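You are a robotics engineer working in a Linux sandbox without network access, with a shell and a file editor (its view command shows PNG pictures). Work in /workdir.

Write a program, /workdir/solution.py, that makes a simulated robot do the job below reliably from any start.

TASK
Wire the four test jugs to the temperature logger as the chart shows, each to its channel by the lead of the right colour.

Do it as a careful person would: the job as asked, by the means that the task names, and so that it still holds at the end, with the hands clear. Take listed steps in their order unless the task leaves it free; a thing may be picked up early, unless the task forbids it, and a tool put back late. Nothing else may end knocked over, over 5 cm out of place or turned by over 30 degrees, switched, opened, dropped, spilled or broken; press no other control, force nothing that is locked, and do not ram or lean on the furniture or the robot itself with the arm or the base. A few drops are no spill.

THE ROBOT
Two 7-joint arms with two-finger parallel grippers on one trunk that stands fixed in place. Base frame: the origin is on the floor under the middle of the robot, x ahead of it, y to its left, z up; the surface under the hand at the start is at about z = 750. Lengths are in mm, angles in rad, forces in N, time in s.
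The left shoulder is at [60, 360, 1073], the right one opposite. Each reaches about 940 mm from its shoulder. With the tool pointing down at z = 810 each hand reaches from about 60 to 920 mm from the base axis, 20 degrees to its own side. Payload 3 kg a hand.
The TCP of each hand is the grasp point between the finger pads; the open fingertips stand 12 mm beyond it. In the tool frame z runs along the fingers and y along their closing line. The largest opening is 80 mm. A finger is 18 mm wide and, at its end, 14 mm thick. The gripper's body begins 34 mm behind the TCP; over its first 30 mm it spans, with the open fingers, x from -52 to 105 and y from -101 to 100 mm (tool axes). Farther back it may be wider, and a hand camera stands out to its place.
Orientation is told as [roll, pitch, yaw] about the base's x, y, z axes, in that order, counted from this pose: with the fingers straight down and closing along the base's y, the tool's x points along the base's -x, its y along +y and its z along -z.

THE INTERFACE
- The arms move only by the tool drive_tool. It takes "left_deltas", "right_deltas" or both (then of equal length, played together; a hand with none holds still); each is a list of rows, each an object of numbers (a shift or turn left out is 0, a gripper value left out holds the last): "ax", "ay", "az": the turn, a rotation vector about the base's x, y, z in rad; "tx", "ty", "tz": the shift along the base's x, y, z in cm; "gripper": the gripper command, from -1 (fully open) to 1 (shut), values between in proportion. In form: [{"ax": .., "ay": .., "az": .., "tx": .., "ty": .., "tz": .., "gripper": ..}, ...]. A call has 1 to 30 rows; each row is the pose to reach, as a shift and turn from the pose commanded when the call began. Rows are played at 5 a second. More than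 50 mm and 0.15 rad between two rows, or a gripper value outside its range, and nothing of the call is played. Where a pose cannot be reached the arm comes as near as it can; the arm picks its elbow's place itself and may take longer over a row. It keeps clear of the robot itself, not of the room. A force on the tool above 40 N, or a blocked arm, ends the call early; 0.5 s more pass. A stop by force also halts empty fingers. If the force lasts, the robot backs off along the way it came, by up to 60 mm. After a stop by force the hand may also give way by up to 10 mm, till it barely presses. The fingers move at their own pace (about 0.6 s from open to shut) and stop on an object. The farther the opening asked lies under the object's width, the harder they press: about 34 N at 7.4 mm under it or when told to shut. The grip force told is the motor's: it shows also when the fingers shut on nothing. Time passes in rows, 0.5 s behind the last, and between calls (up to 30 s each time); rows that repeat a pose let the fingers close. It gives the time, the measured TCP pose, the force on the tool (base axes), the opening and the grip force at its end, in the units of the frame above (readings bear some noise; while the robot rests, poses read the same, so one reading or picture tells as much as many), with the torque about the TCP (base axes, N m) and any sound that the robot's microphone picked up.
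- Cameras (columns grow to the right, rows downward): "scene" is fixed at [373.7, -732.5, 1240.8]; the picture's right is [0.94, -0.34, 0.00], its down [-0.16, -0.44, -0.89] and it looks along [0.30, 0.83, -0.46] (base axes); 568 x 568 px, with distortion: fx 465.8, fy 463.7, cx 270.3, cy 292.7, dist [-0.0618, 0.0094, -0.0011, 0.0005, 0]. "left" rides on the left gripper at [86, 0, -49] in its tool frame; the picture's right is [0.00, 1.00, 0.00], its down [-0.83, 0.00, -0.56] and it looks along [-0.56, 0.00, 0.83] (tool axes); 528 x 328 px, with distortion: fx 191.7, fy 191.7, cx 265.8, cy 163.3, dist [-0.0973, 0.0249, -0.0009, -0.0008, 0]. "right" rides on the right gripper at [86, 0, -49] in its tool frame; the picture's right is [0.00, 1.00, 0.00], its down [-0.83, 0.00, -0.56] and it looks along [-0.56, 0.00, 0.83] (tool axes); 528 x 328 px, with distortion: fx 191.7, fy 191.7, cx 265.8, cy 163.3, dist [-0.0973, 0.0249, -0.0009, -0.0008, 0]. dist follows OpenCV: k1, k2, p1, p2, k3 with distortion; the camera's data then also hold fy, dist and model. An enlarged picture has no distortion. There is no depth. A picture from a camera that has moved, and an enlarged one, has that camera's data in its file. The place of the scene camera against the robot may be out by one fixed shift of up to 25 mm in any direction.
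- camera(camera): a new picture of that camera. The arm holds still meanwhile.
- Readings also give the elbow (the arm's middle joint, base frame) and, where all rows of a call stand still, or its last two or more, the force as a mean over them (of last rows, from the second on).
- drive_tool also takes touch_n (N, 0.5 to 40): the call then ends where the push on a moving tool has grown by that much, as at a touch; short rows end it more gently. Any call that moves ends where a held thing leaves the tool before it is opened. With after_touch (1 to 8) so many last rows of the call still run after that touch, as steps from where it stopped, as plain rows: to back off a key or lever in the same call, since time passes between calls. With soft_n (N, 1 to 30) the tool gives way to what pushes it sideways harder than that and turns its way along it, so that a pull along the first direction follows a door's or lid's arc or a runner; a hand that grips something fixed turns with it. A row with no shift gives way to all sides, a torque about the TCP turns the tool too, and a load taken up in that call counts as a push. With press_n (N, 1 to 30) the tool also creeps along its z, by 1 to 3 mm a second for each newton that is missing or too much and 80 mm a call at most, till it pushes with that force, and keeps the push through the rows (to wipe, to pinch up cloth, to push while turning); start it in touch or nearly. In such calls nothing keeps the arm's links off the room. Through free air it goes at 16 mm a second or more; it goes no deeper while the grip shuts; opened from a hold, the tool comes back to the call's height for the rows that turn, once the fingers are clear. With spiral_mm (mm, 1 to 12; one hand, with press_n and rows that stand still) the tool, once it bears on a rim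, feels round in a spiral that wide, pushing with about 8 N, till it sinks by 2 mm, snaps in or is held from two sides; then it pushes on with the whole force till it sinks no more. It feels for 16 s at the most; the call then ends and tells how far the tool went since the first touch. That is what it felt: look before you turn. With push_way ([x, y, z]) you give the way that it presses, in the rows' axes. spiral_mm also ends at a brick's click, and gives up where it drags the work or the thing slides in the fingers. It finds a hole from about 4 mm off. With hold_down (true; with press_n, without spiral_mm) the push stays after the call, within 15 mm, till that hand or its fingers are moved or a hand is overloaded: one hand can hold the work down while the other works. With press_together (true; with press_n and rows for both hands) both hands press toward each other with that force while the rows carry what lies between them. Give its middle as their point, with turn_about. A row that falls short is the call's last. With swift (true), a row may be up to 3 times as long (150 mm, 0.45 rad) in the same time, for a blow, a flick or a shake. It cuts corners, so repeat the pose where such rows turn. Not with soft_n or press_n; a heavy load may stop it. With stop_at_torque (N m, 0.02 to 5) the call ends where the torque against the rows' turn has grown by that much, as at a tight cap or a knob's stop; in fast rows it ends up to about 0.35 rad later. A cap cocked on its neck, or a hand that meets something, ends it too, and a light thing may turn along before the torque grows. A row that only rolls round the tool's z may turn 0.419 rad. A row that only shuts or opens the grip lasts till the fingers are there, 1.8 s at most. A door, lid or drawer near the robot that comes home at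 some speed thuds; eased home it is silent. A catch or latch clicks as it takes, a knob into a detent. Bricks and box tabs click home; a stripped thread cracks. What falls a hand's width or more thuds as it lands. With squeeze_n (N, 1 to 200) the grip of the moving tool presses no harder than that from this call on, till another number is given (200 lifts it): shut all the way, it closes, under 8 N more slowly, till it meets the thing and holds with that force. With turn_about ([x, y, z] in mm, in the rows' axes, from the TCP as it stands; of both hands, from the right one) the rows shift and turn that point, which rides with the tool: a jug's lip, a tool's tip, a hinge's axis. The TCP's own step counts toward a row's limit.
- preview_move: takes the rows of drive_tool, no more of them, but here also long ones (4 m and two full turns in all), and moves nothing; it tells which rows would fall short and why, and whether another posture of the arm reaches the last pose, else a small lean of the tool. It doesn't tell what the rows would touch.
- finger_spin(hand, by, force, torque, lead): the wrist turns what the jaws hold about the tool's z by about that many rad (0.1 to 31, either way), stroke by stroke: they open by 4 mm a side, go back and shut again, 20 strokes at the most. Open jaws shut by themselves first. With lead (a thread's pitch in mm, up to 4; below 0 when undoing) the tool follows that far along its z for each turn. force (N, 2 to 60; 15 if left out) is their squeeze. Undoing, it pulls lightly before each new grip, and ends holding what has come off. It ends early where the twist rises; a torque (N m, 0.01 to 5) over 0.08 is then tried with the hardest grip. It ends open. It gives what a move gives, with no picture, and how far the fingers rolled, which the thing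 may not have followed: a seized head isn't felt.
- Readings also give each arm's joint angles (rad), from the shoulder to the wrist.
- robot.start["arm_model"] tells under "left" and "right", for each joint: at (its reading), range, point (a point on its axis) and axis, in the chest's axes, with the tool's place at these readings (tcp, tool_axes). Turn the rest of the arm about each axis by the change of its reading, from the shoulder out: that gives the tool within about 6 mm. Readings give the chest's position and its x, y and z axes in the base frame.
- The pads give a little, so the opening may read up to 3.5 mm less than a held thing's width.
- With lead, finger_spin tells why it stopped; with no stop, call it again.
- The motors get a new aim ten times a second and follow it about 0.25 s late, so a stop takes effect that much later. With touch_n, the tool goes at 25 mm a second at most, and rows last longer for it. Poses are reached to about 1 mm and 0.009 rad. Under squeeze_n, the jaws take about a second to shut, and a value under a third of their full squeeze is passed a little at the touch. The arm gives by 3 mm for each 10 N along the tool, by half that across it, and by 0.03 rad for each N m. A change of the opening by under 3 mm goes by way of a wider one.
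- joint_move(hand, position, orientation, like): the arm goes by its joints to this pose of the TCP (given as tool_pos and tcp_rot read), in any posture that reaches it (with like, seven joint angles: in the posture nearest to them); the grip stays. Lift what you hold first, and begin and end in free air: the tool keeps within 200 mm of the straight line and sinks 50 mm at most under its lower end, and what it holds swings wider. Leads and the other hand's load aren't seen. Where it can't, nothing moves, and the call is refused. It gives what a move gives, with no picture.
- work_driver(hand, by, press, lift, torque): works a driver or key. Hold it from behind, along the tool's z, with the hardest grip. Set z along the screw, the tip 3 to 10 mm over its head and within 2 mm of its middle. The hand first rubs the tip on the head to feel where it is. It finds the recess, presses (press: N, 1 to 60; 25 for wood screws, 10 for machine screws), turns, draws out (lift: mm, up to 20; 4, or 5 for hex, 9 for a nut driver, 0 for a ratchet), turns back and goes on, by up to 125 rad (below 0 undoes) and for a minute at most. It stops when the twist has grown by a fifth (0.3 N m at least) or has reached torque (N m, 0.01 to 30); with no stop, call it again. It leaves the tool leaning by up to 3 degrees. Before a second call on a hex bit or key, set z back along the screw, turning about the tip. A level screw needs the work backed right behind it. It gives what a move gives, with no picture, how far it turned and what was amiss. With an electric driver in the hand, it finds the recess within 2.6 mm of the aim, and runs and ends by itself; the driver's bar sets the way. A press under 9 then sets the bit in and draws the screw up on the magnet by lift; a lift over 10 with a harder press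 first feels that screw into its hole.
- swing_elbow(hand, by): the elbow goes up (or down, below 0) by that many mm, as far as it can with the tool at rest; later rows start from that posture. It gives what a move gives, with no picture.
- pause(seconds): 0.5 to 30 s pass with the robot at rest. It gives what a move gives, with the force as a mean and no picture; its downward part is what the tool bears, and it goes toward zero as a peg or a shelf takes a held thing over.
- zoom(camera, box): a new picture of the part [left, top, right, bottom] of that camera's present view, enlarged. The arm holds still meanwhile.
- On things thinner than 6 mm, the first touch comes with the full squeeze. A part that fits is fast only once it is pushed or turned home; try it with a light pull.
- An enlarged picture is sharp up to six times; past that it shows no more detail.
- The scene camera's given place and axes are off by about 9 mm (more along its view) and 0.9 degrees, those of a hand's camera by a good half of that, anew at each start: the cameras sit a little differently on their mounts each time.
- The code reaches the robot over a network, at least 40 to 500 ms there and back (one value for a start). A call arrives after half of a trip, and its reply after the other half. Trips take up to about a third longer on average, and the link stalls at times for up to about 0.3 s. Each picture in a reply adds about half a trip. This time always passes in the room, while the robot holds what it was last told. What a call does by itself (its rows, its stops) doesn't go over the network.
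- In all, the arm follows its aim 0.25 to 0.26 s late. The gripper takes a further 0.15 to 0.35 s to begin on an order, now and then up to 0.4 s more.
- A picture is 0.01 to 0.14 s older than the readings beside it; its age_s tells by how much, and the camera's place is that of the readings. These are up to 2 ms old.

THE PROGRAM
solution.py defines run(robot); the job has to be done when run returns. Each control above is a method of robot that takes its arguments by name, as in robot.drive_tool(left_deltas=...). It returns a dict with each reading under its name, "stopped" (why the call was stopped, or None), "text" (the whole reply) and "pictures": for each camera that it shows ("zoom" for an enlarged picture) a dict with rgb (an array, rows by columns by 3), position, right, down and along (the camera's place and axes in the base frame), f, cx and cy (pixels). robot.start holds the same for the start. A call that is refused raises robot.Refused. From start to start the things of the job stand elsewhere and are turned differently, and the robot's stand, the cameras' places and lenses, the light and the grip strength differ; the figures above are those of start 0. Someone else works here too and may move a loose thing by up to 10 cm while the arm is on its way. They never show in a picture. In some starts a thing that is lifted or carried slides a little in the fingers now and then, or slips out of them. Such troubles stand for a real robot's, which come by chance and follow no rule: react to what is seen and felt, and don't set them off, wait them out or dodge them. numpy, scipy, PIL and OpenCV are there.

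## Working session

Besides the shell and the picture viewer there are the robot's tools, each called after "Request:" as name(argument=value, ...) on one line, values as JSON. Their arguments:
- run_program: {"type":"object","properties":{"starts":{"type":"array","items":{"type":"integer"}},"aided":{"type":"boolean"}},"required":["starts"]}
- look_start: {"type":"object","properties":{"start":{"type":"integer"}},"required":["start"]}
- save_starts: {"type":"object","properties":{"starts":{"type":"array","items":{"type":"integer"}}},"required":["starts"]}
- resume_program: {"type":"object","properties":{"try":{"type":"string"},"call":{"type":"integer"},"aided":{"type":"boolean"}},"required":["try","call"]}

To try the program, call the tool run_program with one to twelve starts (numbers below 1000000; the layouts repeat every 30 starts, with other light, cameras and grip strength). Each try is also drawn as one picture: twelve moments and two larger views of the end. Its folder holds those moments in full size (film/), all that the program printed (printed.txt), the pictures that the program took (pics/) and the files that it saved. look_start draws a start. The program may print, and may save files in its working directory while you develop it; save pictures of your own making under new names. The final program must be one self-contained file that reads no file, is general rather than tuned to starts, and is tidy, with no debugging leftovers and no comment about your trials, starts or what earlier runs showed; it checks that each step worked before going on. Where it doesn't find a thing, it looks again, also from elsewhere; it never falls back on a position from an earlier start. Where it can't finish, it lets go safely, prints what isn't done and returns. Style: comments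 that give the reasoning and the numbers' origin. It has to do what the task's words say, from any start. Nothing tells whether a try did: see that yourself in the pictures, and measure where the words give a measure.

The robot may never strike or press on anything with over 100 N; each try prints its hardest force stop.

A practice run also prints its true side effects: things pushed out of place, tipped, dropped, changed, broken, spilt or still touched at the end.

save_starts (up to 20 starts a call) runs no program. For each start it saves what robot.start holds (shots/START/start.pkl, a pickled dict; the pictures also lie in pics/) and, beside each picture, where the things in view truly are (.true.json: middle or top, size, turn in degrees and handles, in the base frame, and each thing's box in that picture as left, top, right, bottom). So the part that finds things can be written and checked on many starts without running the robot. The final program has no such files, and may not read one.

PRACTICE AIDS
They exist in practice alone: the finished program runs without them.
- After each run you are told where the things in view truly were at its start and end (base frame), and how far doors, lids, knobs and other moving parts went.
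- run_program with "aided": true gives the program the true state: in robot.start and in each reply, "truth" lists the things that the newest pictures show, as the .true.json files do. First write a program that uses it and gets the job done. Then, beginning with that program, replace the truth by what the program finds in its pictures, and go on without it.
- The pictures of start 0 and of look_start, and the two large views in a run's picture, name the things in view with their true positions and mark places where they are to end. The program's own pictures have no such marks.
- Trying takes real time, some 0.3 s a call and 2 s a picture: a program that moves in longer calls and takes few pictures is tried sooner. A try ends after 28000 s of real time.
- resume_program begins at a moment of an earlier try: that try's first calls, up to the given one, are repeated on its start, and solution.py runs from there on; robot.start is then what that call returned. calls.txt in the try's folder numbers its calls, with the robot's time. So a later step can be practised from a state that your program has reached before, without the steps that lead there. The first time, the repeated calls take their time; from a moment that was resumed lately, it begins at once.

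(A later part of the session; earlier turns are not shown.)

```bash
cd /workdir && ls && cat build.sh && wc -l src/* && cat src/10_base.py
```

```text
__pycache__
build.sh
dev
pics
runs
shots
solution.py
src
start0
v
#!/bin/sh
# dev build: everything; final build: ./build.sh final
cd /workdir
if [ "$1" = final ]; then cat $(ls src/*.py | grep -v 05_dev) | grep -v '# DEV$' > solution.py; else cat src/*.py > solution.py; fi
python3 -m py_compile solution.py && wc -l solution.py
   34 src/05_dev.py
  236 src/10_base.py
  162 src/20_rig.py
  139 src/30_read.py
  175 src/40_plug.py
  244 src/50_grasp.py
  223 src/60_job.py
    5 src/99_dev.py
 1218 total
import contextlib
import itertools

import cv2
import numpy as np
from scipy import ndimage
from scipy.optimize import least_squares, linear_sum_assignment
from scipy.spatial.transform import Rotation

DEG = np.pi / 180
HANDS = ("left", "right")
SIDE = {"left": 1, "right": -1}
UP = np.array([0.0, 0.0, 1.0])

# The hand, from the robot's data sheet.
TOOL_AT_REST = np.diag([-1.0, 1.0, -1.0])
FULL_OPENING = 80.0
FINGER_TIP, FINGER_WIDTH, FINGER_THICKNESS = 12.0, 18.0, 14.0
ROW_MM, ROW_RAD, MAX_ROWS = 45.0, 0.14, 30      # a little under the limits of a row

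# Sizes of the bolted-down rig, measured with the hand cameras. Where it stands is found anew.
CHANNEL_PITCH, CHANNEL_HEIGHT, CHANNEL_RING = 50.0, 43.0, 17.0
JUG_SOCKET_HEIGHT, JUG_HOLE = 217.0, 8.5
JUG_OFFSETS = (300.0, 185.0, -185.0, -300.0)


class Trouble(Exception):
    """A step did not work; the message says what was seen or felt."""


def unit(v):
    return v / np.linalg.norm(v, axis=-1, keepdims=True)


def wrap(angle):
    return (angle + np.pi) % (2 * np.pi) - np.pi


def heading(yaw, pitch=0.0):
    return np.array([np.cos(yaw) * np.cos(pitch), np.sin(yaw) * np.cos(pitch), np.sin(pitch)])


def tool_axes(yaw, lean, roll=0.0):
    """Tool axes for a hand that faces along yaw, its fingertips swung ahead by lean."""
    return Rotation.from_euler("xyz", [roll, -lean, yaw]).as_matrix() @ TOOL_AT_REST


def pose(point, yaw=0.0, lean=0.0):
    """A pose is [x, y, z, yaw, lean, roll]. Its yaw is not wrapped: it says which way to turn."""
    return np.r_[point, yaw, lean, 0.0]


# ---------------------------------------------------------------------------- cameras and arms

class View:
    """An enlarged (so undistorted) picture together with its pinhole camera."""

    def __init__(self, rgb, place, axes, f, centre):
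        self.rgb, self.place, self.axes, self.f, self.centre = rgb, place, axes, f, centre

    def remounted(self, error):
        """The same picture from a camera shifted and turned by error, in its own axes."""
        return View(self.rgb, self.place + self.axes @ error[:3],
                    self.axes @ Rotation.from_rotvec(error[3:]).as_matrix(), self.f, self.centre)

    def project(self, points):
        local = (np.asarray(points, float) - self.place) @ self.axes
        return local[..., :2] / np.maximum(local[..., 2:], 1.0) * self.f + self.centre

    def rays(self, pixels):
        flat = (np.asarray(pixels, float) - self.centre) / self.f
        return unit(np.concatenate([flat, np.ones_like(flat[..., :1])], -1) @ self.axes.T)

    def on_plane(self, pixels, axis, value):
        """Where the pixels' rays meet the plane on which that coordinate has that value."""
        rays = self.rays(pixels)
        return self.place + rays * (value - self.place[axis]) / rays[..., axis:axis + 1]

    def shows(self, points):
        pixels = self.project(points)
        return np.all((pixels >= 0) & (pixels <= np.array(self.rgb.shape[1::-1]) - 1), -1)

    def sample(self, points):
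        """The colours at a two-dimensional array of points."""
        pixels = self.project(points).astype(np.float32)
        return cv2.remap(self.rgb.astype(np.float32), pixels[..., 0], pixels[..., 1],
                         cv2.INTER_LINEAR, borderMode=cv2.BORDER_REPLICATE)


class Link:
    """The robot, its newest readings, and the frame in which the program thinks."""

    def __init__(self, robot):
        self.robot = robot
        self.readings = robot.start
        # Until the rig is found, the origin is at table height under the robot's middle.
        self.origin, self.yaw = np.array([0.0, 0.0, 750.0]), 0.0

    @property
    def axes(self):
        return Rotation.from_euler("z", self.yaw).as_matrix()

    def from_base(self, point):
        return (np.asarray(point, float) - self.origin) @ self.axes

    def shift_frame(self, origin, yaw):
        self.origin = self.origin + self.axes @ origin
        self.yaw += yaw

    def call(self, control, **arguments):
        reply = getattr(self.robot, control)(**arguments)
        if "left_tool_pos" in reply:
            self.readings = reply
        dbg_call(self, control, arguments, reply)  # DEV
        return reply


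class Arm:
    """One arm with its gripper and hand camera."""

    def __init__(self, link, name):
        self.link, self.name, self.side = link, name, SIDE[name]
        self.mount_error = np.zeros(6)
        self.yaw = 0.0
        self.lens = link.robot.start["pictures"][name]
        axes = tool_axes(*self.pose[3:])
        self.camera_place = (link.from_base(self.lens["position"]) - self.pose[:3]) @ axes
        self.camera_axes = axes.T @ np.array([self.lens[k] for k in ("right", "down", "along")]).T

    def read(self, what):
        return self.link.readings[f"{self.name}_{what}"]

    @property
    def pose(self):
        roll, pitch, yaw = self.read("tcp_rot")
        yaw = self.yaw + wrap(yaw - self.link.yaw - self.yaw)
        return np.r_[self.link.from_base(self.read("tool_pos")), yaw, -pitch, roll]

    def rows(self, poses, opening=None):
        """Rows count from the measured pose, so that each call takes out the last one's error."""
        now, rows = self.pose, []
        for target in poses:
            shift = self.link.axes @ (target[:3] - now[:3]) / 10
            turn = Rotation.from_matrix(tool_axes(*target[3:]) @ tool_axes(*now[3:]).T)
            values = np.r_[shift, self.link.axes @ turn.as_rotvec()].tolist()
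            rows.append(dict(zip(("tx", "ty", "tz", "ax", "ay", "az"), values)))
            if opening is not None:
                rows[-1]["gripper"] = float(1 - 2 * opening / FULL_OPENING)
        return rows

    def steps(self, waypoints, row_mm=ROW_MM, row_rad=ROW_RAD):
        steps, last = [], self.pose
        for point in waypoints:
            gap = point - last
            count = max(np.linalg.norm(gap[:3]) / row_mm, np.linalg.norm(gap[3:]) / row_rad, 1)
            steps += list(np.linspace(last, point, int(np.ceil(count)) + 1)[1:])
            last = point
        return steps

    def drive(self, poses, opening=None, **options):
        rows = {f"{self.name}_deltas": self.rows(poses, opening)}
        self.yaw = (self.pose[3] + poses[-1][3]) / 2
        reply = self.link.call("drive_tool", **rows, **options)
        self.yaw = self.pose[3]
        return reply

    def move(self, *waypoints, opening=None, row_mm=ROW_MM):
        """Go through free air; raises Trouble if the arm is stopped or falls short."""
        steps = self.steps(waypoints, row_mm)
        per_call = int(3.0 / ROW_RAD)       # keeps a call's turn under half a circle
        for first in range(0, len(steps), per_call):
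            reply = self.drive(steps[first:first + per_call], opening)
            if reply["stopped"]:
                raise Trouble(reply["stopped"])
        miss = self.pose - waypoints[-1]
        if np.linalg.norm(miss[:3]) > 12 or np.linalg.norm(miss[3:]) > 4 * DEG:
            raise Trouble(f"the {self.name} arm fell short of a pose")

    def settle(self, target, within=0.6):
        """A move ends up to 3 mm off; short moves take that out."""
        for _ in range(3):
            if np.linalg.norm(self.pose[:3] - target[:3]) > within:
                self.move(target)

    def unwind(self):
        """Bring the elbow back over the line from shoulder to wrist, with the tool at rest.

        Rows let the elbow drift to one side; when the hand then rises, it swings out to the wall.
        """
        if abs(self.read("joint angles")[2]) > 0.3:
            with contextlib.suppress(self.link.robot.Refused):      # it is as high as it goes
                self.link.call("swing_elbow", hand=self.name, by=150)

    def reset_posture(self, point):
        """Go by the joints to a point in free air, with elbow up and wrist untwisted."""
        position = self.link.origin + self.link.axes @ point
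        self.link.call("joint_move", hand=self.name, position=position.tolist(),
                       orientation=[0.0, 0.0, 0.0], like=[0.0, 0.0, 0.0, 2.0, 0.0, 1.1, 0.0])
        self.yaw = 0.0

    def park(self):
        """Over the jugs on its own side: out of the other arm's way, and looking at the table."""
        self.move(pose([-90, self.side * 295, 280], 0, -18 * DEG), opening=FULL_OPENING)
        self.unwind()

    def reaches(self, *waypoints):
        rows = self.rows(self.steps(waypoints, 200, 0.7))
        reply = self.link.call("preview_move", **{f"{self.name}_deltas": rows})
        if reply.get(f"{self.name} hand would fall short"): dbg('preview', reply['text'][:300])  # DEV
        return not reply.get(f"{self.name} hand would fall short")

    def grip(self, opening, **options):
        self.drive([self.pose] * 2, opening, **options)
        return self.read("gripper_width")

    def look(self, points, margin=0.0):
        """An enlarged picture that takes in these points and margin mm around them."""
        now, lens = self.pose, self.lens
        in_tool = (np.reshape(points, (-1, 3)) - now[:3]) @ tool_axes(*now[3:])
        local = (in_tool - self.camera_place) @ self.camera_axes
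        local = np.vstack([local + [margin, margin, 0], local - [margin, margin, 0]])
        flat = np.clip(local[:, :2] / np.maximum(local[:, 2:], 1.0), -1.6, 1.6)
        k1, k2 = lens.get("dist", (0, 0))[:2]
        r2 = np.sum(flat ** 2, 1, keepdims=True)
        pixels = flat * (1 + k1 * r2 + k2 * r2 ** 2) * lens["f"] + [lens["cx"], lens["cy"]]
        size = np.array(lens["rgb"].shape[1::-1])
        low = np.clip(pixels.min(0), 0, size - 40)
        high = np.clip(pixels.max(0), low + 40, size)
        box = [int(round(v)) for v in (*low, *high)]
        picture = self.link.call("zoom", camera=self.name, box=box)["pictures"]["zoom"]
        axes = self.link.axes.T @ np.array([picture[k] for k in ("right", "down", "along")]).T
        view = View(picture["rgb"], self.link.from_base(picture["position"]), axes, picture["f"],
                    np.array([picture["cx"], picture["cy"]]))
        dbg_view(self, view.remounted(self.mount_error))  # DEV
        return view.remounted(self.mount_error)
```

```bash
cd /workdir && cat src/50_grasp.py
```

```text
# ---------------------------------------------------------------------------- holding plugs

def shifted(hand_pose, by):
    return hand_pose + np.r_[by, 0, 0, 0]


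class Hold:
    """One way for one hand to hold a plug, as the hand's pose in the plug's own axes.

    By its sides, the pin is free and the camera sees along it: the hold for plugging in. But the
    hand is 200 mm wide and each finger needs bare table, so a plug near the jugs or near another
    lead is first moved by its two end faces, with the fingertips resting on the cone and the pin.
    """

    def __init__(self, arm, turn=0, lean=15, skew=0):
        self.arm, self.by_sides = arm, turn == 0
        self.turn = Rotation.from_euler("zyz", [skew, -lean, turn], degrees=True)
        if self.by_sides:
            # 7 mm behind the middle keeps the hand off the logger when the plug is home.
            self.offset, self.width, self.opening = np.array([-7.0, 0, 7]), 2 * BODY_RADIUS, 26
        else:
            self.offset = self.turn.apply((FINGER_TIP + 4.5) * UP)
            self.width, self.opening = 2 * BODY_END, 43

    def hand_pose(self, place, yaw, pitch=0.0, roll=0.0):
        plug_axes = Rotation.from_euler("xyz", [roll, -pitch, yaw])
        roll, pitch, yaw = (plug_axes * self.turn).as_euler("xyz")
        middle = -self.arm.side * 40 * DEG      # of the wrist's range, which favours inward turns
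        return np.r_[place + plug_axes.apply(self.offset), middle + wrap(yaw - middle), -pitch, roll]

    def on(self, plug):
        """The pose for this plug; a pitch under 3 degrees is within what the fit can tell."""
        return self.hand_pose(plug.place, plug.yaw, plug.pitch * (abs(plug.pitch) > 3 * DEG))

    def holds(self):
        return -4.5 < self.arm.read("gripper_width") - self.width < 2     # the pads give

    def measure(self, view, colour):
        """Update the hold from a picture of the plug in the fingers; returns that plug."""
        now = self.arm.pose
        hand = Rotation.from_matrix(tool_axes(*now[3:]) @ TOOL_AT_REST)
        plug_axes = hand * self.turn.inv()
        roll, pitch, yaw = plug_axes.as_euler("xyz")
        guess = Plug(colour, np.r_[now[:3] - plug_axes.apply(self.offset), yaw, -pitch])
        plug = fit_plug([OutlineMatcher(view, colour)], guess, [5, 1, 3, 1.5, 10],
                        (1.6, 0.8, 0.4, 0.25))
        dbg('in hand', plug, 'guess', guess, 'true', DEV_truth(plug))  # DEV
        if plug.match < 0.42:
            raise Trouble("the plug cannot be made out in the fingers")
        inverse = Rotation.from_euler("xyz", [roll, -plug.pitch, plug.yaw]).inv()
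        self.turn, self.offset = inverse * hand, inverse.apply(now[:3] - plug.place)
        return plug


def hand_hull(opening):
    """Points on the outside of the hand in tool axes: fingers, body, front block and camera."""
    points = [(x, side * (opening / 2 + y), z) for x in (-9, 9) for side in (-1, 1)
              for y, z in ((0, FINGER_TIP), (FINGER_THICKNESS, FINGER_TIP), (26, -34))]
    points += [(x * np.interp(abs(y), (60, 101), (31, 22)), y, z) for x in (-1, 0, 1)
               for y in np.linspace(-101, 101, 15) for z in (-34, -95)]
    points += [(x, y, z) for x, z in ((-52, -45), (-52, -82), (105, -51), (114, -80))
               for y in (-25, 0, 25)]
    return np.array(points)


def clearance(hand_pose, opening, sockets, loops):
    """How far the hand is from the wall, the logger, the jugs, the plugs that are in, and loops.

    The hand comes from above, so the room under each of these is closed to it too.
    """
    x, y, z = (hand_pose[:3] + hand_hull(opening) @ tool_axes(*hand_pose[3:]).T).T
    gaps = [TABLE_END - np.abs(y), np.max([-x, np.abs(y) - 110, z - 96], 0)]
    gaps += [np.maximum(np.hypot(x - 31, y - jug) - 43, z - 238) for jug in JUG_OFFSETS]
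    gaps += [np.max([-55 - x, np.abs(y - s.place[1]) - 10, z - s.place[2] - 10], 0)
             for s in sockets if s.filled]
    # A finished lead stands out from its jug in a loop, which may swing 70 mm to the outside.
    gaps += [np.maximum(np.sign(jug.place[1]) * (y - jug.place[1]) - 70, z - 230) for jug in loops]
    return np.min(gaps)


def footprint(places, yaws, spots):
    """Where spots (along, across) of plugs at these places and yaws lie on the table."""
    turned = np.exp(1j * np.asarray(yaws))[..., None] * (np.array(spots) @ [1, 1j])
    return np.asarray(places)[..., None, :2] + np.stack([turned.real, turned.imag], -1)


FINGER_SPOTS = [(along, side * across) for along in (-13, -4, 5) for across in (14, 20, 26)
                for side in (-1, 1)]


def has_finger_room(plug, overview):
    room = overview.room_beside(plug, edge_counts=False)
    return room(footprint(plug.place, plug.yaw, FINGER_SPOTS)).min() > 2.5


def way_down(target):
    """Waypoints from a hand's parking place to 40 mm short of a pose on the table.

    High up the hand keeps its wrist forward, or the upper arm would have to lean backward. It
    turns only low down, and 135 mm or more from the rig, where any yaw is clear of the jugs.
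    """
    hover = shifted(target, -40 * tool_axes(*target[3:])[:, 2])
    x, y = min(hover[0], -135), np.clip(hover[1], -440, 440)
    return (pose([-135, y, 270], 0, -18 * DEG), pose([max(x, -180), y, 150], 0, -5 * DEG),
            np.r_[x, y, 105, hover[3:]], hover)


def lower_to_touch(arm, target):
    """Feel the way down; heights from the cameras are good to about 3 mm only."""
    above = shifted(target, 7 * UP)
    arm.move(above, row_mm=15)
    arm.settle(above, 0.8)
    arm.drive(arm.steps([shifted(target, -7 * UP)], 1.2), touch_n=3.5)


def pick_up(hold, plug):
    """Take the plug and lift it a little; returns the pose at which it was taken."""
    arm = hold.arm
    arm.move(*way_down(hold.on(plug)), opening=hold.opening, row_mm=35)
    # A second picture from another angle gives the height, and shows if the plug was moved.
    close = OutlineMatcher(arm.look([plug.at(RELIEF_END), plug.at(PIN_END)], 22), plug.colour)
    plug = fit_plug([*plug.matchers, close], plug, [3, 3, 5, 4, 7], (3, 2, 1, 0.6))
    dbg('close', plug, 'true', DEV_truth(plug))  # DEV
    if plug.match < 0.45:
        raise Trouble("the plug is no longer where it was seen")
    target = hold.on(plug)
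    lower_to_touch(arm, target)
    dbg('touch at', (arm.pose - target)[:3])  # DEV
    if hold.by_sides:
        arm.move(shifted(arm.pose, 0.8 * UP))
    arm.grip(0)
    taken = arm.pose
    dbg('width', arm.read('gripper_width'))  # DEV
    if not hold.holds():
        arm.grip(hold.opening)
        raise Trouble("the fingers did not close on the plug")
    arm.move(way_down(taken)[-1], row_mm=20)
    return taken


def put_down(hold, target):
    arm = hold.arm
    hover = way_down(target)[-1]
    arm.move(hover, row_mm=25)
    if not hold.holds():
        raise Trouble("the plug slipped out of the fingers")
    lower_to_touch(arm, target)
    arm.grip(hold.opening)
    arm.move(hover, row_mm=20)


def go_up(arm):
    """From wherever the empty hand is, back from the rig and up to its parking place."""
    now = arm.pose
    high, middle, low, _ = way_down(now)
    try:
        if now[2] < 200:
            arm.move(np.r_[low[:2], max(low[2], now[2]), now[3:]], middle)
            arm.unwind()
            arm.move(high)
        arm.park()
    except Trouble as trouble:  # DEV
        dbg('TROUBLE go up', trouble)  # DEV
        # A joint is at its end, or the elbow is out at the wall.
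        now = arm.pose
        arm.unwind()
        arm.drive(arm.steps([np.r_[-170, np.clip(now[1], -280, 280), 320, now[3:]]], 30))
        arm.reset_posture([-150, arm.side * 260, 340])
        arm.park()


# ---------------------------------------------------------------------------- plugging in

def before_socket(hold, socket, depth, roll):
    """The hand's pose when the pin's tip is that deep in the socket."""
    return hold.hand_pose(socket.place + [depth - PIN_END, 0, 0], 0, 0, roll)


def way_to_socket(hold, start, socket, roll):
    """Waypoints from just over the table.

    The hand sets off for the socket as it rises, so as not to drag the lead's other end, and
    does its turning well away from the jugs.
    """
    front = shifted(before_socket(hold, socket, -16, roll), -8 * UP)     # so the socket shows
    aside = start[1] + np.clip((front[1] - start[1]) / 2, -150, 150)
    return (np.r_[-140, aside, 125, front[3:]],
            np.r_[-105, front[1], max(front[2], 125), front[3:]], front)


def push_home(hold, socket, roll):
    """Push in a plug that is lined up with its socket; tells whether it snapped in.

    A pin slides in against under 5 N for its first half, then against about 12 N till it snaps.
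    """
    arm, heard = hold.arm, ""
    for depth, force in ((12, 8), (PIN_END - BODY_END + 10, 24)):
        target = before_socket(hold, socket, depth, roll)
        reply = arm.drive(arm.steps([target], 2.0), touch_n=force)
        heard += reply["text"]
        dbg('push', depth, 'reached', round(depth + arm.pose[0] - target[0], 1), arm.read('wrist_force'), bool(reply['stopped']), 'snap' in heard)  # DEV
        if reply["stopped"] and depth + arm.pose[0] - target[0] < 6:
            # The tip bears on the rim: feel round for the hole.
            reply = arm.drive([arm.pose] * 2, press_n=8, spiral_mm=5,
                              push_way=arm.link.axes[:, 0].tolist())
            dbg('SPIRAL', reply['stopped'], arm.pose - target)  # DEV
            if depth + arm.pose[0] - target[0] < 6:
                return False
            hold.offset[1:] += Rotation.from_euler("x", -roll).apply((arm.pose - target)[:3])[1:]
    return "snap" in heard


def plug_in(hold, socket, roll):
    """Carry the held plug to its socket, push it home and let go."""
    arm = hold.arm
    way = way_to_socket(hold, arm.pose, socket, roll)
    arm.move(way[0], row_mm=30)
    arm.unwind()
    arm.move(*way[1:], row_mm=30)
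    for _ in range(3):
        # The plug may have slid in the fingers. Seeing it and the socket in one picture also
        # cancels what is left of the camera's error.
        view = arm.look([arm.pose[:3] - 5 * UP], 26)
        if not hold.holds():
            raise Trouble("the plug slipped out of the fingers")
        hold.measure(view, socket.colour)
        seen = socket_centre(view, socket.place, socket.diameter, 4)
        dbg('socket seen', None if seen is None else seen - socket.place, 'offset', hold.offset)  # DEV
        if seen is not None:
            socket.place = seen
        near = before_socket(hold, socket, -6, roll)
        if not 5 * DEG < near[4] < 35 * DEG or hold.offset[0] > 1:
            raise Trouble("the plug has slid too far in the fingers")
        arm.settle(near)
        if push_home(hold, socket, roll):
            socket.filled = True
            # The arm gives about 1 mm for 4.5 N; take that off before opening.
            arm.drive([shifted(arm.pose, [min(arm.read("wrist_force")[0], 0) / 4.5, 0, 0])])
            arm.grip(hold.opening)
            arm.move(shifted(arm.pose, [-10, 0, 35]), row_mm=15)
            return
        arm.move(near, way[-1], row_mm=6)
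    raise Trouble("the plug did not snap in")
```

```bash
cd /workdir && cat src/60_job.py; cat src/99_dev.py; cat src/05_dev.py
```

```text
# ---------------------------------------------------------------------------- the job

LEAD_REACH = 460.0      # from one socket; a lead is 550 mm long, and its bends take the rest


def is_at_edge(plug):
    return min(plug.place[0], plug.at(PIN_END)[0]) < TABLE_EDGE + 20


def is_outside(socket, jug):
    return socket.place[1] / jug.place[1] > 1


class Job:
    """Decides which plug goes next, by which hand and which hold."""

    def __init__(self, arms, wiring):
        self.arms, self.wiring = arms, wiring
        self.sockets = [socket for pair in wiring.values() for socket in pair]
        self.jugs = [jug for _, jug in wiring.values()]
        self.rolls = {socket: {} for socket in self.sockets}
        # Tilting a hand about the plug, towards its own shoulder, lets it reach further across.
        for socket, arm in itertools.product(self.sockets, arms):
            for roll in (0, -arm.side * 15 * DEG):
                poses = [before_socket(Hold(arm), socket, depth, roll) for depth in (-60, 45)]
                if arm.side * socket.place[1] > -120 and arm.reaches(*poses):
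                    self.rolls[socket][arm] = roll
                    break
        dbg('rolls', {s.name: {a.name: round(r / DEG) for a, r in v.items()} for s, v in self.rolls.items()})  # DEV

    def arm_at(self, y):
        return self.arms[0 if y > 0 else 1]

    def overview(self, arm, aside=None):
        """Look down from the parking place, or from that far to the hand's own side."""
        if aside is not None:
            arm.move(pose([-90, arm.side * aside, 290], 0, -18 * DEG))
        y = arm.pose[1]
        overview = Overview(arm.look([[TABLE_EDGE - 35, y - 240, 0], [10, y + 240, 0]]))
        if aside is not None:
            arm.park()
        return overview

    def prepare(self):
        """Draw in plugs that could fall; returns the sockets in the order in which to fill them.

        Channels go first, as a lead that hangs from a jug bars the hand's way to the table.
        Leads go from the rig outward, so that no loop is hooked round a later lead, and inner
        jugs before outer ones, whose leads pass in front of them.
        """
        overviews = [self.overview(arm) for arm in self.arms]
        distance = dict.fromkeys(self.wiring, 0.0)
        for socket in self.sockets:
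            plugs = overviews[0 if self.side_of(socket) > 0 else 1].plugs(socket.colour)
            dbg('first', plugs)  # DEV
            distance[socket.colour] -= plugs[0].place[0] if plugs else TABLE_EDGE / 2
            if plugs and is_at_edge(plugs[0]):
                self.repeat(self.lay_ready, socket)
        channels = [self.wiring[colour][0] for colour in sorted(distance, key=distance.get)]
        return channels + sorted(self.jugs, key=lambda jug: abs(jug.place[1]))

    def side_of(self, socket):
        """A jug gets the end of its lead that lies on its side, the channel the other one."""
        jug = self.wiring[socket.colour][1]
        return np.sign(jug.place[1]) * (1 if socket is jug else -1)

    def find(self, socket):
        """The loose plug for this socket, and the overview that shows it."""
        side = self.side_of(socket)
        near, far = self.arm_at(side), self.arm_at(-side)
        for arm, aside in ((near, None), (near, 60), (far, None), (near, 420), (far, 60)):
            overview = self.overview(arm, aside)
            plugs = overview.plugs(socket.colour)[:2]
            dbg('find', socket.name, arm.name, aside, plugs, 'true', [DEV_truth(p) for p in plugs])  # DEV
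            if plugs:
                return max(plugs, key=lambda plug: side * plug.place[1]), overview
        raise Trouble(f"no loose {socket.colour} plug is to be seen")

    def is_clear(self, hold, target, loops=()):
        """Whether the hand can come down to that pose, as far as the rig and the wrist go."""
        return (-160 * DEG < hold.arm.side * target[3] < 118 * DEG
                and hold.arm.side * target[1] > -200
                and all(clearance(p, hold.opening, self.sockets, loops) > 4
                        for p in (target, *way_down(target))))

    def direct_hold(self, plug, overview, socket, loops):
        """A hold by the sides with which a hand can take the plug to its socket, or None."""
        if has_finger_room(plug, overview):
            for arm in sorted(self.rolls[socket], key=lambda arm: -arm.side * plug.place[1]):
                hold = Hold(arm)
                target = hold.on(plug)
                if self.is_clear(hold, target, loops) and arm.reaches(*way_down(target), target):
                    return hold
        return None

    def better_places(self, plug, overview, socket, loops):
        """Places and yaws from which the plug could be taken by its sides, the best first.

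        A cable is springy, so a plug stays put only if it is drawn rather than pushed, and
        points away from where the cable lay some 170 mm behind it.
        """
        anchor = plug.at(-170)
        places = level_grid([TABLE_EDGE + 45, -450], [-70, 451], 6.0, BODY_RADIUS).reshape(-1, 3)
        for other in self.wiring[plug.colour]:
            if other.filled:
                places = places[np.linalg.norm(places - other.place, axis=1) < LEAD_REACH]
        offsets = (places - anchor)[:, :2]
        yaws, pull = np.arctan2(offsets[:, 1], offsets[:, 0]), np.hypot(*offsets.T) - 170
        spots = FINGER_SPOTS + [(along, 0) for along in range(-30, 50, 10)]
        room = overview.room_beside(plug, edge_counts=True)(footprint(places, yaws, spots)).min(1)
        cost = (np.linalg.norm(places - plug.place, axis=1) + 3 * np.maximum(-pull, 0)
                + 15 * np.maximum(12 - room, 0) + 200 * (room < 5))
        takers = [Hold(arm) for arm in self.rolls[socket]]
        for index in np.argsort(cost):
            # The 8 mm and 6 degrees leave room for the plug to roll and turn when let go.
            if any(all(self.is_clear(taker, taker.hand_pose(places[index] + [8, 0, 0], yaw), loops)
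                       for yaw in yaws[index] + np.array([-6, 6]) * DEG) for taker in takers):
                dbg('place', places[index], round(yaws[index] / DEG), 'room', room[index], 'pull', pull[index].round())  # DEV
                yield places[index], yaws[index]

    def shift(self, plug, overview, socket, loops):
        """Move a plug that cannot be taken straight to its socket to where it can."""
        own = self.arm_at(plug.place[1])
        kinds = [(0, 15)] if has_finger_room(plug, overview) else []
        # Leaning the hand back, and then skewing it, gets the fingers closer to the rig.
        kinds += [(turn, lean, skew) for skew in (0, -8, 8, -16, 16) for lean in (5, 15, 23, 30)
                  for turn in (-90, 90)]
        holds = [Hold(arm, *kind) for arm in (own, self.arm_at(-own.side)) for kind in kinds]
        holds = [hold for hold in holds if self.is_clear(hold, hold.on(plug))]
        places = self.better_places(plug, overview, socket, loops)
        for place, yaw in itertools.islice(places, 0, 60, 10):
            for hold in holds:
                source, target = hold.on(plug), hold.hand_pose(place, yaw)
                if self.is_clear(hold, target) and hold.arm.reaches(*way_down(source), source,
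                                                                    target):
                    pick_up(hold, plug)
                    put_down(hold, target)
                    return
        raise Trouble("no hand can get at the plug")

    def lay_ready(self, socket, *loops):
        """Shift the plug unless it lies ready, outside these jugs' loops; tells whether it did."""
        plug, overview = self.find(socket)
        if not is_at_edge(plug) and self.direct_hold(plug, overview, socket, loops):
            return True
        self.shift(plug, overview, socket, loops)
        return False

    def fill(self, socket):
        """Plug in that socket's plug, or else shift it; tells whether it is in."""
        plug, overview = self.find(socket)
        hold = self.direct_hold(plug, overview, socket, ())
        if hold is None:
            loops = [jug for jug in self.jugs if jug.filled and is_outside(socket, jug)]
            self.shift(plug, overview, socket, loops)
            return False
        taken = pick_up(hold, plug)
        try:
            plug_in(hold, socket, self.rolls[socket][hold.arm])
        except Trouble:
            if hold.holds():
                hold.arm.move(*way_to_socket(Hold(hold.arm), taken, socket, 0)[-2::-1], row_mm=25)
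                put_down(hold, taken)
            raise
        return True

    def hands_up(self):
        for arm in self.arms:
            if arm.pose[4] > -10 * DEG or arm.pose[2] < 270:
                if arm.read("gripper_force") > 10:
                    arm.grip(arm.read("gripper_width") + 12)
                go_up(arm)

    def repeat(self, step, socket, *more):
        """Repeat a step until it reports that it is through, or has failed four times."""
        failures = 0
        for _ in range(8):
            try:
                if step(socket, *more):
                    return
            except Trouble as trouble:
                print(f"{socket.colour} plug for {socket.name}: {trouble}")
                dbg('TROUBLE', socket.name, trouble)  # DEV
                failures += 1
                if failures == 4:
                    return
            finally:
                self.hands_up()

    def fill_all(self, order):
        for socket in order:
            if not socket.filled:
                # A hand that reaches under a finished loop catches it and pulls a plug out.
                for jug in self.jugs:
                    if socket in self.jugs and not jug.filled and is_outside(jug, socket):
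                        self.repeat(self.lay_ready, jug, socket)
                self.repeat(self.fill, socket)

    def inspect(self):
        """Look at all plugs from above, where a gap between body and socket shows."""
        for middle, point in ((240, [-60, 240, 340]), (0, [-70, 90, 290]), (-240, [-60, -240, 340])):
            sockets = [s for s in self.sockets if abs(s.place[1] - middle) < 120]
            arm = self.arm_at(point[1])
            arm.move(pose(point, 0, -10 * DEG))
            view = arm.look([s.place - [25, 0, 0] for s in sockets], 35)
            arm.park()
            for socket in sockets:
                home = Plug(socket.colour, np.r_[socket.place - [BODY_END, 0, 0], 0, 0])
                plug = fit_plug([OutlineMatcher(view, socket.colour)], home, [6, 1, 0.5, 1.5, 1],
                                (2, 1, 0.6))
                dbg('inspect', socket.name, plug.place - home.place, round(plug.match, 2), DEV_truth(plug))  # DEV


def run(robot):
    link = Link(robot)
    arms = [Arm(link, hand) for hand in HANDS]
    sockets = survey(link, arms)
    dbg('origin', link.origin, link.yaw / DEG)  # DEV
    job = Job(arms, read_wiring(arms, sockets))
    job.fill_all(job.order())
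    job.inspect()
    print([s.name for s in job.sockets if not s.filled])
_run = run  # DEV
def run(robot):  # DEV
    import traceback  # DEV
    try: _run(robot)  # DEV
    except Exception as e: dbg('TROUBLE x x CRASH', e); dbg(traceback.format_exc())  # DEV
import pickle, sys, time
import numpy as np
np.set_printoptions(suppress=True, linewidth=200, precision=2)
DEVS = dict(n=0, truth=None, views=[], t=0)
def dbg(*a):
    with open('log.txt', 'a') as f: print(f"[{DEVS['n']} {DEVS['t']:.0f}s]", *a, file=f)
def dbg_call(link, control, arguments, reply):
    if control != 'preview_move': DEVS['n'] += 1
    DEVS['t'] = link.readings['t']
    if reply.get('pictures'): DEVS['truth'] = reply.get('truth')
    with open('trace.txt', 'a') as f:
        if control in ('drive_tool', 'joint_move', 'swing_elbow'):
            h = arguments.get('hand') or ('left' if 'left_deltas' in arguments else 'right')
            print(DEVS['n'], reply['t'], h[0], np.round(link.from_base(reply[h + '_tool_pos']), 1), np.round(np.degrees(reply[h + '_tcp_rot'][::-1])), 'F', reply[h + '_wrist_force'], 'w', reply[h + '_gripper_width'], np.round(reply[h + '_joint angles'], 1), 'el', round(link.from_base(reply[h + '_elbow'])[1]), {k: v for k, v in arguments.items() if 'deltas' not in k} or '', [l[:150] for l in reply['text'].split('\n') if not l.startswith(('left', 'right', 'chest', 't:'))] or '', file=f)
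def dbg_view(arm, view):
    import cv2
    fr = sys._getframe(2); tag = fr.f_code.co_name
    link = arm.link
    truth = [dict(name=t['name'].split()[0], c=link.from_base(t['centre']), yaw=t['yaw'], tilt=t.get('tilt')) for t in DEVS['truth'] or [] if 'plug' in t['name']]
    for t in truth:
        ends = [link.from_base(c) for l in DEVS['truth'] if l['name'] == t['name'] + ' lead' for c in l['corners']]
        if ends: t['tail'] = min(ends, key=lambda e: np.linalg.norm(e - t['c']))
    DEVS['plugs'] = truth
    d = dict(n=DEVS['n'], tag=tag, hand=arm.name, png=cv2.imencode('.png', view.rgb)[1], place=view.place, axes=view.axes, f=view.f, centre=view.centre, pose=arm.pose, origin=link.origin, yaw=link.yaw, truth=truth, width=arm.read('gripper_width'),
             loc={k: v for k, v in fr.f_locals.items() if isinstance(v, (str, int, float)) or (isinstance(v, np.ndarray) and v.size < 40)})
    with open('views.pkl', 'ab') as f: pickle.dump(d, f)
def DEV_truth(p):
    T = [t for t in DEVS.get('plugs') or [] if t['name'] == p.colour and 'tail' in t]
    if not T: return None
    t = min(T, key=lambda t: np.linalg.norm(t['c'] - p.place)); d = unit(t['c'] - t['tail'])
    return Plug('', np.r_[t['c'] - 9 * d, np.arctan2(d[1], d[0]), np.arcsin(d[2])])
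import builtins
def print(*a, **k):
    builtins.print(*a, **k) if 'file' in k else dbg('PRINT', *a)
```

```bash
cd /workdir && cat src/20_rig.py src/30_read.py
```

```text
# ---------------------------------------------------------------------------- the rig

def dark_ovals(view):
    """Centres and long axes (pixels) of the oval spots that are darker than their ground."""
    grey = cv2.GaussianBlur(view.rgb.mean(2).astype(np.float32), (0, 0), 0.7)
    ground = cv2.morphologyEx(grey, cv2.MORPH_CLOSE, np.ones((25, 25)))
    ovals = []
    for level in (0.6, 0.7, 0.5):
        dark = (grey < level * ground).astype(np.uint8)
        for outline in cv2.findContours(dark, cv2.RETR_LIST, cv2.CHAIN_APPROX_NONE)[0]:
            if len(outline) < 12:
                continue
            (x, y), (short, long), _ = cv2.fitEllipse(outline)
            if short <= 0.4 * long or any(np.hypot(x - o[0], y - o[1]) < 3 and long < o[2] + 3
                                          for o in ovals):
                continue
            if abs(cv2.contourArea(outline) / (np.pi / 4 * short * long) - 1) < 0.1:
                ovals.append((x, y, long))
    return np.reshape(ovals, (-1, 3))


def find_channels(view):
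    """The logger's sockets, left to right: four rings of the right size, evenly in a row."""
    ovals = dark_ovals(view)
    ovals = ovals[view.rays(ovals[:, :2])[:, 2] < -0.2]
    spots = view.on_plane(ovals[:, :2], 2, CHANNEL_HEIGHT)
    sizes = ovals[:, 2] / view.f * ((spots - view.place) @ view.axes[:, 2])
    spots = spots[(sizes > 0.6 * CHANNEL_RING) & (sizes < 1.5 * CHANNEL_RING)]
    best, best_miss = None, 4.0
    for first, last in itertools.permutations(spots, 2):
        span = first - last
        if abs(np.linalg.norm(span) - 3 * CHANNEL_PITCH) < 15 and span[1] > 2.3 * CHANNEL_PITCH:
            row = np.linspace(first, last, 4)
            miss = np.linalg.norm(row[:, None] - spots, axis=2).min(1).max()
            if miss < best_miss and all(socket_centre(view, spot, CHANNEL_RING, 5, unit(span))
                                        is not None for spot in row):
                best, best_miss = row, miss
    return best


def upright_grid(centre, half_width, half_height, step, left=(0, 1, 0)):
    """Points of an upright patch that faces the robot, ordered as a person in front sees it."""
    across, down = np.meshgrid(np.arange(-half_width, half_width + step / 2, step),
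                               np.arange(-half_height, half_height + step / 2, step))
    return centre - across[..., None] * np.asarray(left) - down[..., None] * UP


def socket_centre(view, guess, diameter, reach, left=(0, 1, 0)):
    """The middle of the dark disc of that diameter within reach of guess, or None.

    The picture is rectified on to the rig's front, where a socket is a true circle; one that
    a finger or a lead partly hides is not round, and is left out.
    """
    step = 0.25
    half = reach + diameter
    grid = upright_grid(guess, half, half, step, left)
    grey = cv2.GaussianBlur(view.sample(grid).mean(2), (0, 0), 1.0)
    ground = cv2.morphologyEx(grey, cv2.MORPH_CLOSE, np.ones((int(1.4 * diameter / step),) * 2))
    dark = ((grey < 0.6 * ground) & view.shows(grid)).astype(np.uint8)
    found = []
    for outline in cv2.findContours(dark, cv2.RETR_LIST, cv2.CHAIN_APPROX_NONE)[0]:
        moments = cv2.moments(outline)
        if abs(2 * step * np.sqrt(moments["m00"] / np.pi) / diameter - 1) > 0.25:
            continue
        middle = np.array([moments["m10"], moments["m01"]]) / moments["m00"]
        radii = np.linalg.norm(outline[:, 0] - middle, axis=1)
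        across, down = middle * step - half
        if radii.std() < 0.08 * radii.mean() and np.hypot(across, down) < reach:
            found.append((radii.std(), guess - across * np.asarray(left) - down * UP))
    return min(found, key=lambda item: item[0])[1] if found else None


def locate_logger(arms):
    """Look ahead from one place after another until the row of four sockets shows."""
    for ahead, aside, reach in ((470, 170, 700), (470, 120, 820), (420, 170, 600)):
        for middle in (0, 160):
            for arm in arms:
                arm.move(pose([ahead, arm.side * (aside + middle / 2), 290], 0, 25 * DEG),
                         opening=FULL_OPENING)
                row = find_channels(arm.look([[reach, arm.side * middle + y, CHANNEL_HEIGHT]
                                              for y in (-170, 170)], 70))
                if row is not None:
                    return row
    raise Trouble("the logger's sockets are not to be seen")


def sight_sockets(arm, sockets):
    """See the sockets from nine poses; gives (socket number, view, pixel) for each sighting.

    The camera's place on the hand shows only when the hand turns, hence the spread in yaw, lean
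    and roll. Each pose keeps the sockets out from behind the fingers.
    """
    channels, jugs = [0, 1, 2, 3], [4, 5] if arm.side > 0 else [6, 7]
    near = channels[::arm.side][:2]
    sightings = []
    for *values, numbers in (
            (-130, 330, 295, -40, 25, 0, jugs), (-90, 242, 275, 0, 25, 0, jugs),
            (-130, 120, 295, 40, 25, 0, jugs + near), (-110, 10, 160, 35, 5, 0, channels),
            (-90, 30, 150, 0, 15, 25, channels), (-70, 20, 110, 0, 25, 0, channels),
            (-90, 10, 150, 0, 15, -30, channels), (-110, 90, 160, -40, 5, 0, channels),
            (-120, 200, 290, 0, 20, 0, channels + jugs)):
        mirror = [1, arm.side, 1, arm.side * DEG, DEG, arm.side * DEG]
        arm.move(np.multiply(values, mirror))
        arm.unwind()
        view = arm.look(sockets[numbers], 25)
        for number in numbers:
            size = CHANNEL_RING if number in channels else JUG_HOLE
            centre = socket_centre(view, sockets[number], size, 18)
            if centre is not None:
                sightings.append((number, view, view.project(centre)))
    return sightings


def adjust(sightings, sockets):
    """Solve for both cameras' mounting errors and all sockets, so that the rays meet."""
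    mount_spread = np.tile([4, 4, 4, DEG / 2, DEG / 2, DEG / 2], 2)     # data sheet

    def misses(values):
        mounts, places = values[:12].reshape(2, 6), values[12:].reshape(-1, 3)
        result = []
        for mount, seen in zip(mounts, sightings):
            for number, view, pixel in seen:
                view = view.remounted(mount)
                result.append(np.cross(places[number] - view.place, view.rays(pixel)))
        return np.array(result)

    fit = least_squares(lambda v: np.r_[misses(v).ravel() / 0.25, v[:12] / mount_spread],
                        np.r_[np.zeros(12), sockets.ravel()], loss="soft_l1", x_scale="jac")
    miss = np.median(np.linalg.norm(misses(fit.x), axis=1))
    return fit.x[:12].reshape(2, 6), fit.x[12:].reshape(-1, 3), miss


def centre_frame_on(link, channels, all_sockets):
    """Origin on the table under the middle of the logger's front, x into it, y to the left."""
    slope = np.polyfit(all_sockets[:, 1], all_sockets[:, 0], 1)[0]
    in_base = link.origin + all_sockets @ link.axes.T
    link.shift_frame(channels.mean(0) - CHANNEL_HEIGHT * UP, -np.arctan(slope))
    return link.from_base(in_base)


def survey(link, arms):
    """Find the eight sockets (channels, then jugs, left to right) and calibrate the cameras."""
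    channels = locate_logger(arms)
    sockets = np.vstack([centre_frame_on(link, channels, channels),
                         [[0, y, JUG_SOCKET_HEIGHT] for y in JUG_OFFSETS]])
    arms[1].park()
    sightings = [[], []]
    for _ in range(3):
        for arm, seen in zip(arms, sightings):
            seen += sight_sockets(arm, sockets)
            arm.park()
        mounts, found, miss = adjust(sightings, sockets)
        counts = np.bincount([s[0] for seen in sightings for s in seen], minlength=8)
        sockets = np.where(counts[:, None] >= 2, found, sockets)
        dbg('survey', counts, miss, np.round(mounts[:, :3], 1).tolist(), np.round(mounts[:, 3:] / DEG, 2).tolist())  # DEV
        if counts.min() >= 2 and miss < 1.0:
            for arm, mount in zip(arms, mounts):
                arm.mount_error = mount
            return centre_frame_on(link, sockets[:4], sockets)
    raise Trouble("not all sockets could be located")


# ---------------------------------------------------------------------------- reading

COLOURS = ("red", "yellow", "blue", "white")


def ramp(value, low, high):
    return np.clip((value - low) / (high - low), 0, 1)


def hue_strength(rgb, colour):
    """How far that hue stands out, as a share of the brightness: about 0.5 to 0.7 on a lead.

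    The cameras' colour casts are up to a tenth, so greys stay under about 0.15.
    """
    red, green, blue = np.moveaxis(np.asarray(rgb, np.float32), -1, 0)
    excess = {"red": red - green - np.maximum(green - blue, 0),
              "yellow": np.minimum(red, green) - blue,
              "blue": blue - np.maximum(red, green),
              "green": np.minimum(green - red, 3 * (green - blue) + 0.15 * green)}[colour]
    return excess / (np.max(rgb, -1) + 8.0)


def glyph_shape(mask):
    """A glyph scaled to one size and blurred, as a unit vector, so that typefaces agree."""
    x, y, width, height = cv2.boundingRect(mask.astype(np.uint8))
    small = cv2.resize(mask[y:y + height, x:x + width].astype(np.float32), (18, 24),
                       interpolation=cv2.INTER_AREA)
    small = cv2.GaussianBlur(small, (0, 0), 1.2).ravel()
    return unit(small - small.mean() + 1e-6)


def last_glyph(grey):
    """The rightmost whole character on a label."""
    dark = grey < (np.percentile(grey, 2) + np.percentile(grey, 80)) / 2
    _, labels, boxes, _ = cv2.connectedComponentsWithStats(dark.astype(np.uint8))
    rows, columns = grey.shape
    whole = [(x, index) for index, (x, y, w, h, ink) in enumerate(boxes)
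             if x > 0 and y > 0 and x + w < columns and y + h < rows
             and h > 0.35 * rows and ink > 0.15 * h * h]     # scraps of a frame are thinner
    if not whole:
        raise Trouble("a label shows no character")
    return glyph_shape(labels == max(whole)[1])


def read_labels(patches, characters):
    """Which label ends in which character, given that each one occurs once."""
    def drawn(character, font):
        canvas = np.zeros((160, 160), np.uint8)
        return glyph_shape(cv2.putText(canvas, character, (30, 120), font, 4, 1, 12))

    fonts = (cv2.FONT_HERSHEY_SIMPLEX, cv2.FONT_HERSHEY_COMPLEX)
    likeness = np.array([[max(last_glyph(patch) @ drawn(c, font) for font in fonts)
                          for c in characters] for patch in patches])
    labels, chosen = linear_sum_assignment(-likeness)
    dbg('read', np.round(likeness[labels, chosen], 2), np.round(np.sort(likeness, 1)[:, -2], 2))  # DEV
    if likeness[labels, chosen].min() < 0.4:
        raise Trouble("a label is not legible")
    return [characters[index] for index in chosen]


def chart_boxes(grey):
    """The chart's eight framed boxes as (x, y, width, height): each column from the top."""
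    ground = cv2.morphologyEx(grey, cv2.MORPH_CLOSE, np.ones((11, 11)))
    for level in (0.88, 0.92, 0.8, 0.95):
        lines = (grey < level * ground).astype(np.uint8)
        outlines, tree = cv2.findContours(lines, cv2.RETR_CCOMP, cv2.CHAIN_APPROX_SIMPLE)
        boxes = []
        for index, outline in enumerate(outlines):
            x, y, w, h = cv2.boundingRect(outline)
            is_hole = tree[0, index, 3] >= 0
            if is_hole and h > 25 and 2 < w / h < 4 and cv2.contourArea(outline) > 0.82 * w * h:
                boxes.append((x, y, w, h))
        if len(boxes) == 8:
            boxes.sort()
            return [sorted(column, key=lambda box: box[1]) for column in (boxes[:4], boxes[4:])]
    raise Trouble("the chart's eight boxes are not all in view")


def parse_chart(view, middle):
    """The chart's rows as (jug letter, colour, channel digit)."""
    rgb = view.sample(upright_grid(middle, 260, 140, 0.6))
    grey = cv2.GaussianBlur(rgb.mean(2), (0, 0), 0.8)
    jugs, channels = chart_boxes(grey)
    letters = read_labels([grey[y:y + h, x:x + w] for x, y, w, h in jugs], "ABCD")
    digits = read_labels([grey[y:y + h, x:x + w] for x, y, w, h in channels], "1234")
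    # The drawn lead joins a row's boxes. The white one is the one with the least of any hue.
    gaps = [rgb[y:y + h, x + w:other[0]] for (x, y, w, h), other in zip(jugs, channels)]
    shares = [[np.mean(hue_strength(gap, c) > 0.3) for c in COLOURS[:3]] + [0.05] for gap in gaps]
    colours = [COLOURS[index] for index in np.argmax(shares, 1)]
    if len(set(colours)) < 4:
        raise Trouble("the chart's colours are not clear")
    return list(zip(letters, colours, digits))


def read_wiring(arms, sockets):
    """Read the chart and the labels; gives {colour: (its channel, its jug)}, as Sockets."""
    def read_patches(centres, half_width, half_height):
        return lambda view: [view.sample(upright_grid(c, half_width, half_height, 0.3)).mean(2)
                             for c in centres]

    # The chart stands some 200 mm behind the logger's front, with its rows about 260 mm up.
    middle = np.array([200.0, 0.0, 260.0])
    # A channel's name is 18 mm over its socket; a jug's is low on the front of its holder.
    channel_labels = sockets[:4] + 18 * UP
    jug_labels = sockets[4:] * [0, 1, 0] + [-12, 0, 38]
    reason = None
    for shift in ([0, 0, 0], [-40, 20, 30], [10, -20, 50]):
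        try:
            letter_patches = []
            for arm, labels in zip(arms, (jug_labels[:2], jug_labels[2:])):
                arm.move(pose(labels.mean(0) + [-90, 0, 100] + shift, 0, 20 * DEG))
                letter_patches += read_patches(labels, 17, 18)(arm.look(labels, 35))
                arm.park()
            arm = arms[0]
            arm.move(pose(np.add([-90, 20, 130], shift), 0, 20 * DEG))
            digit_patches = read_patches(channel_labels, 22, 9)(arm.look(channel_labels, 30))
            arm.move(pose(np.add([-150, 20, 455], shift), 0, 30 * DEG))
            chart = arm.look(middle + [[0, 210, 100], [0, -210, -110], [0, -210, 100]])
            arm.park()
            letters = read_labels(letter_patches, "ABCD")
            digits = read_labels(digit_patches, "1234")
            return {colour: (
                Socket(f"channel {digit}", sockets[digits.index(digit)], CHANNEL_RING, colour),
                Socket(f"jug {letter}", sockets[4 + letters.index(letter)], JUG_HOLE, colour))
                for letter, colour, digit in parse_chart(chart, middle)}
        except Trouble as trouble:
            reason = trouble
            dbg('read again:', trouble)  # DEV
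    raise reason


class Socket:
    """Where a plug belongs; filled says whether it is in."""

    def __init__(self, name, place, diameter, colour):
        self.name, self.place, self.diameter, self.colour = name, place, diameter, colour
        self.filled = False
```

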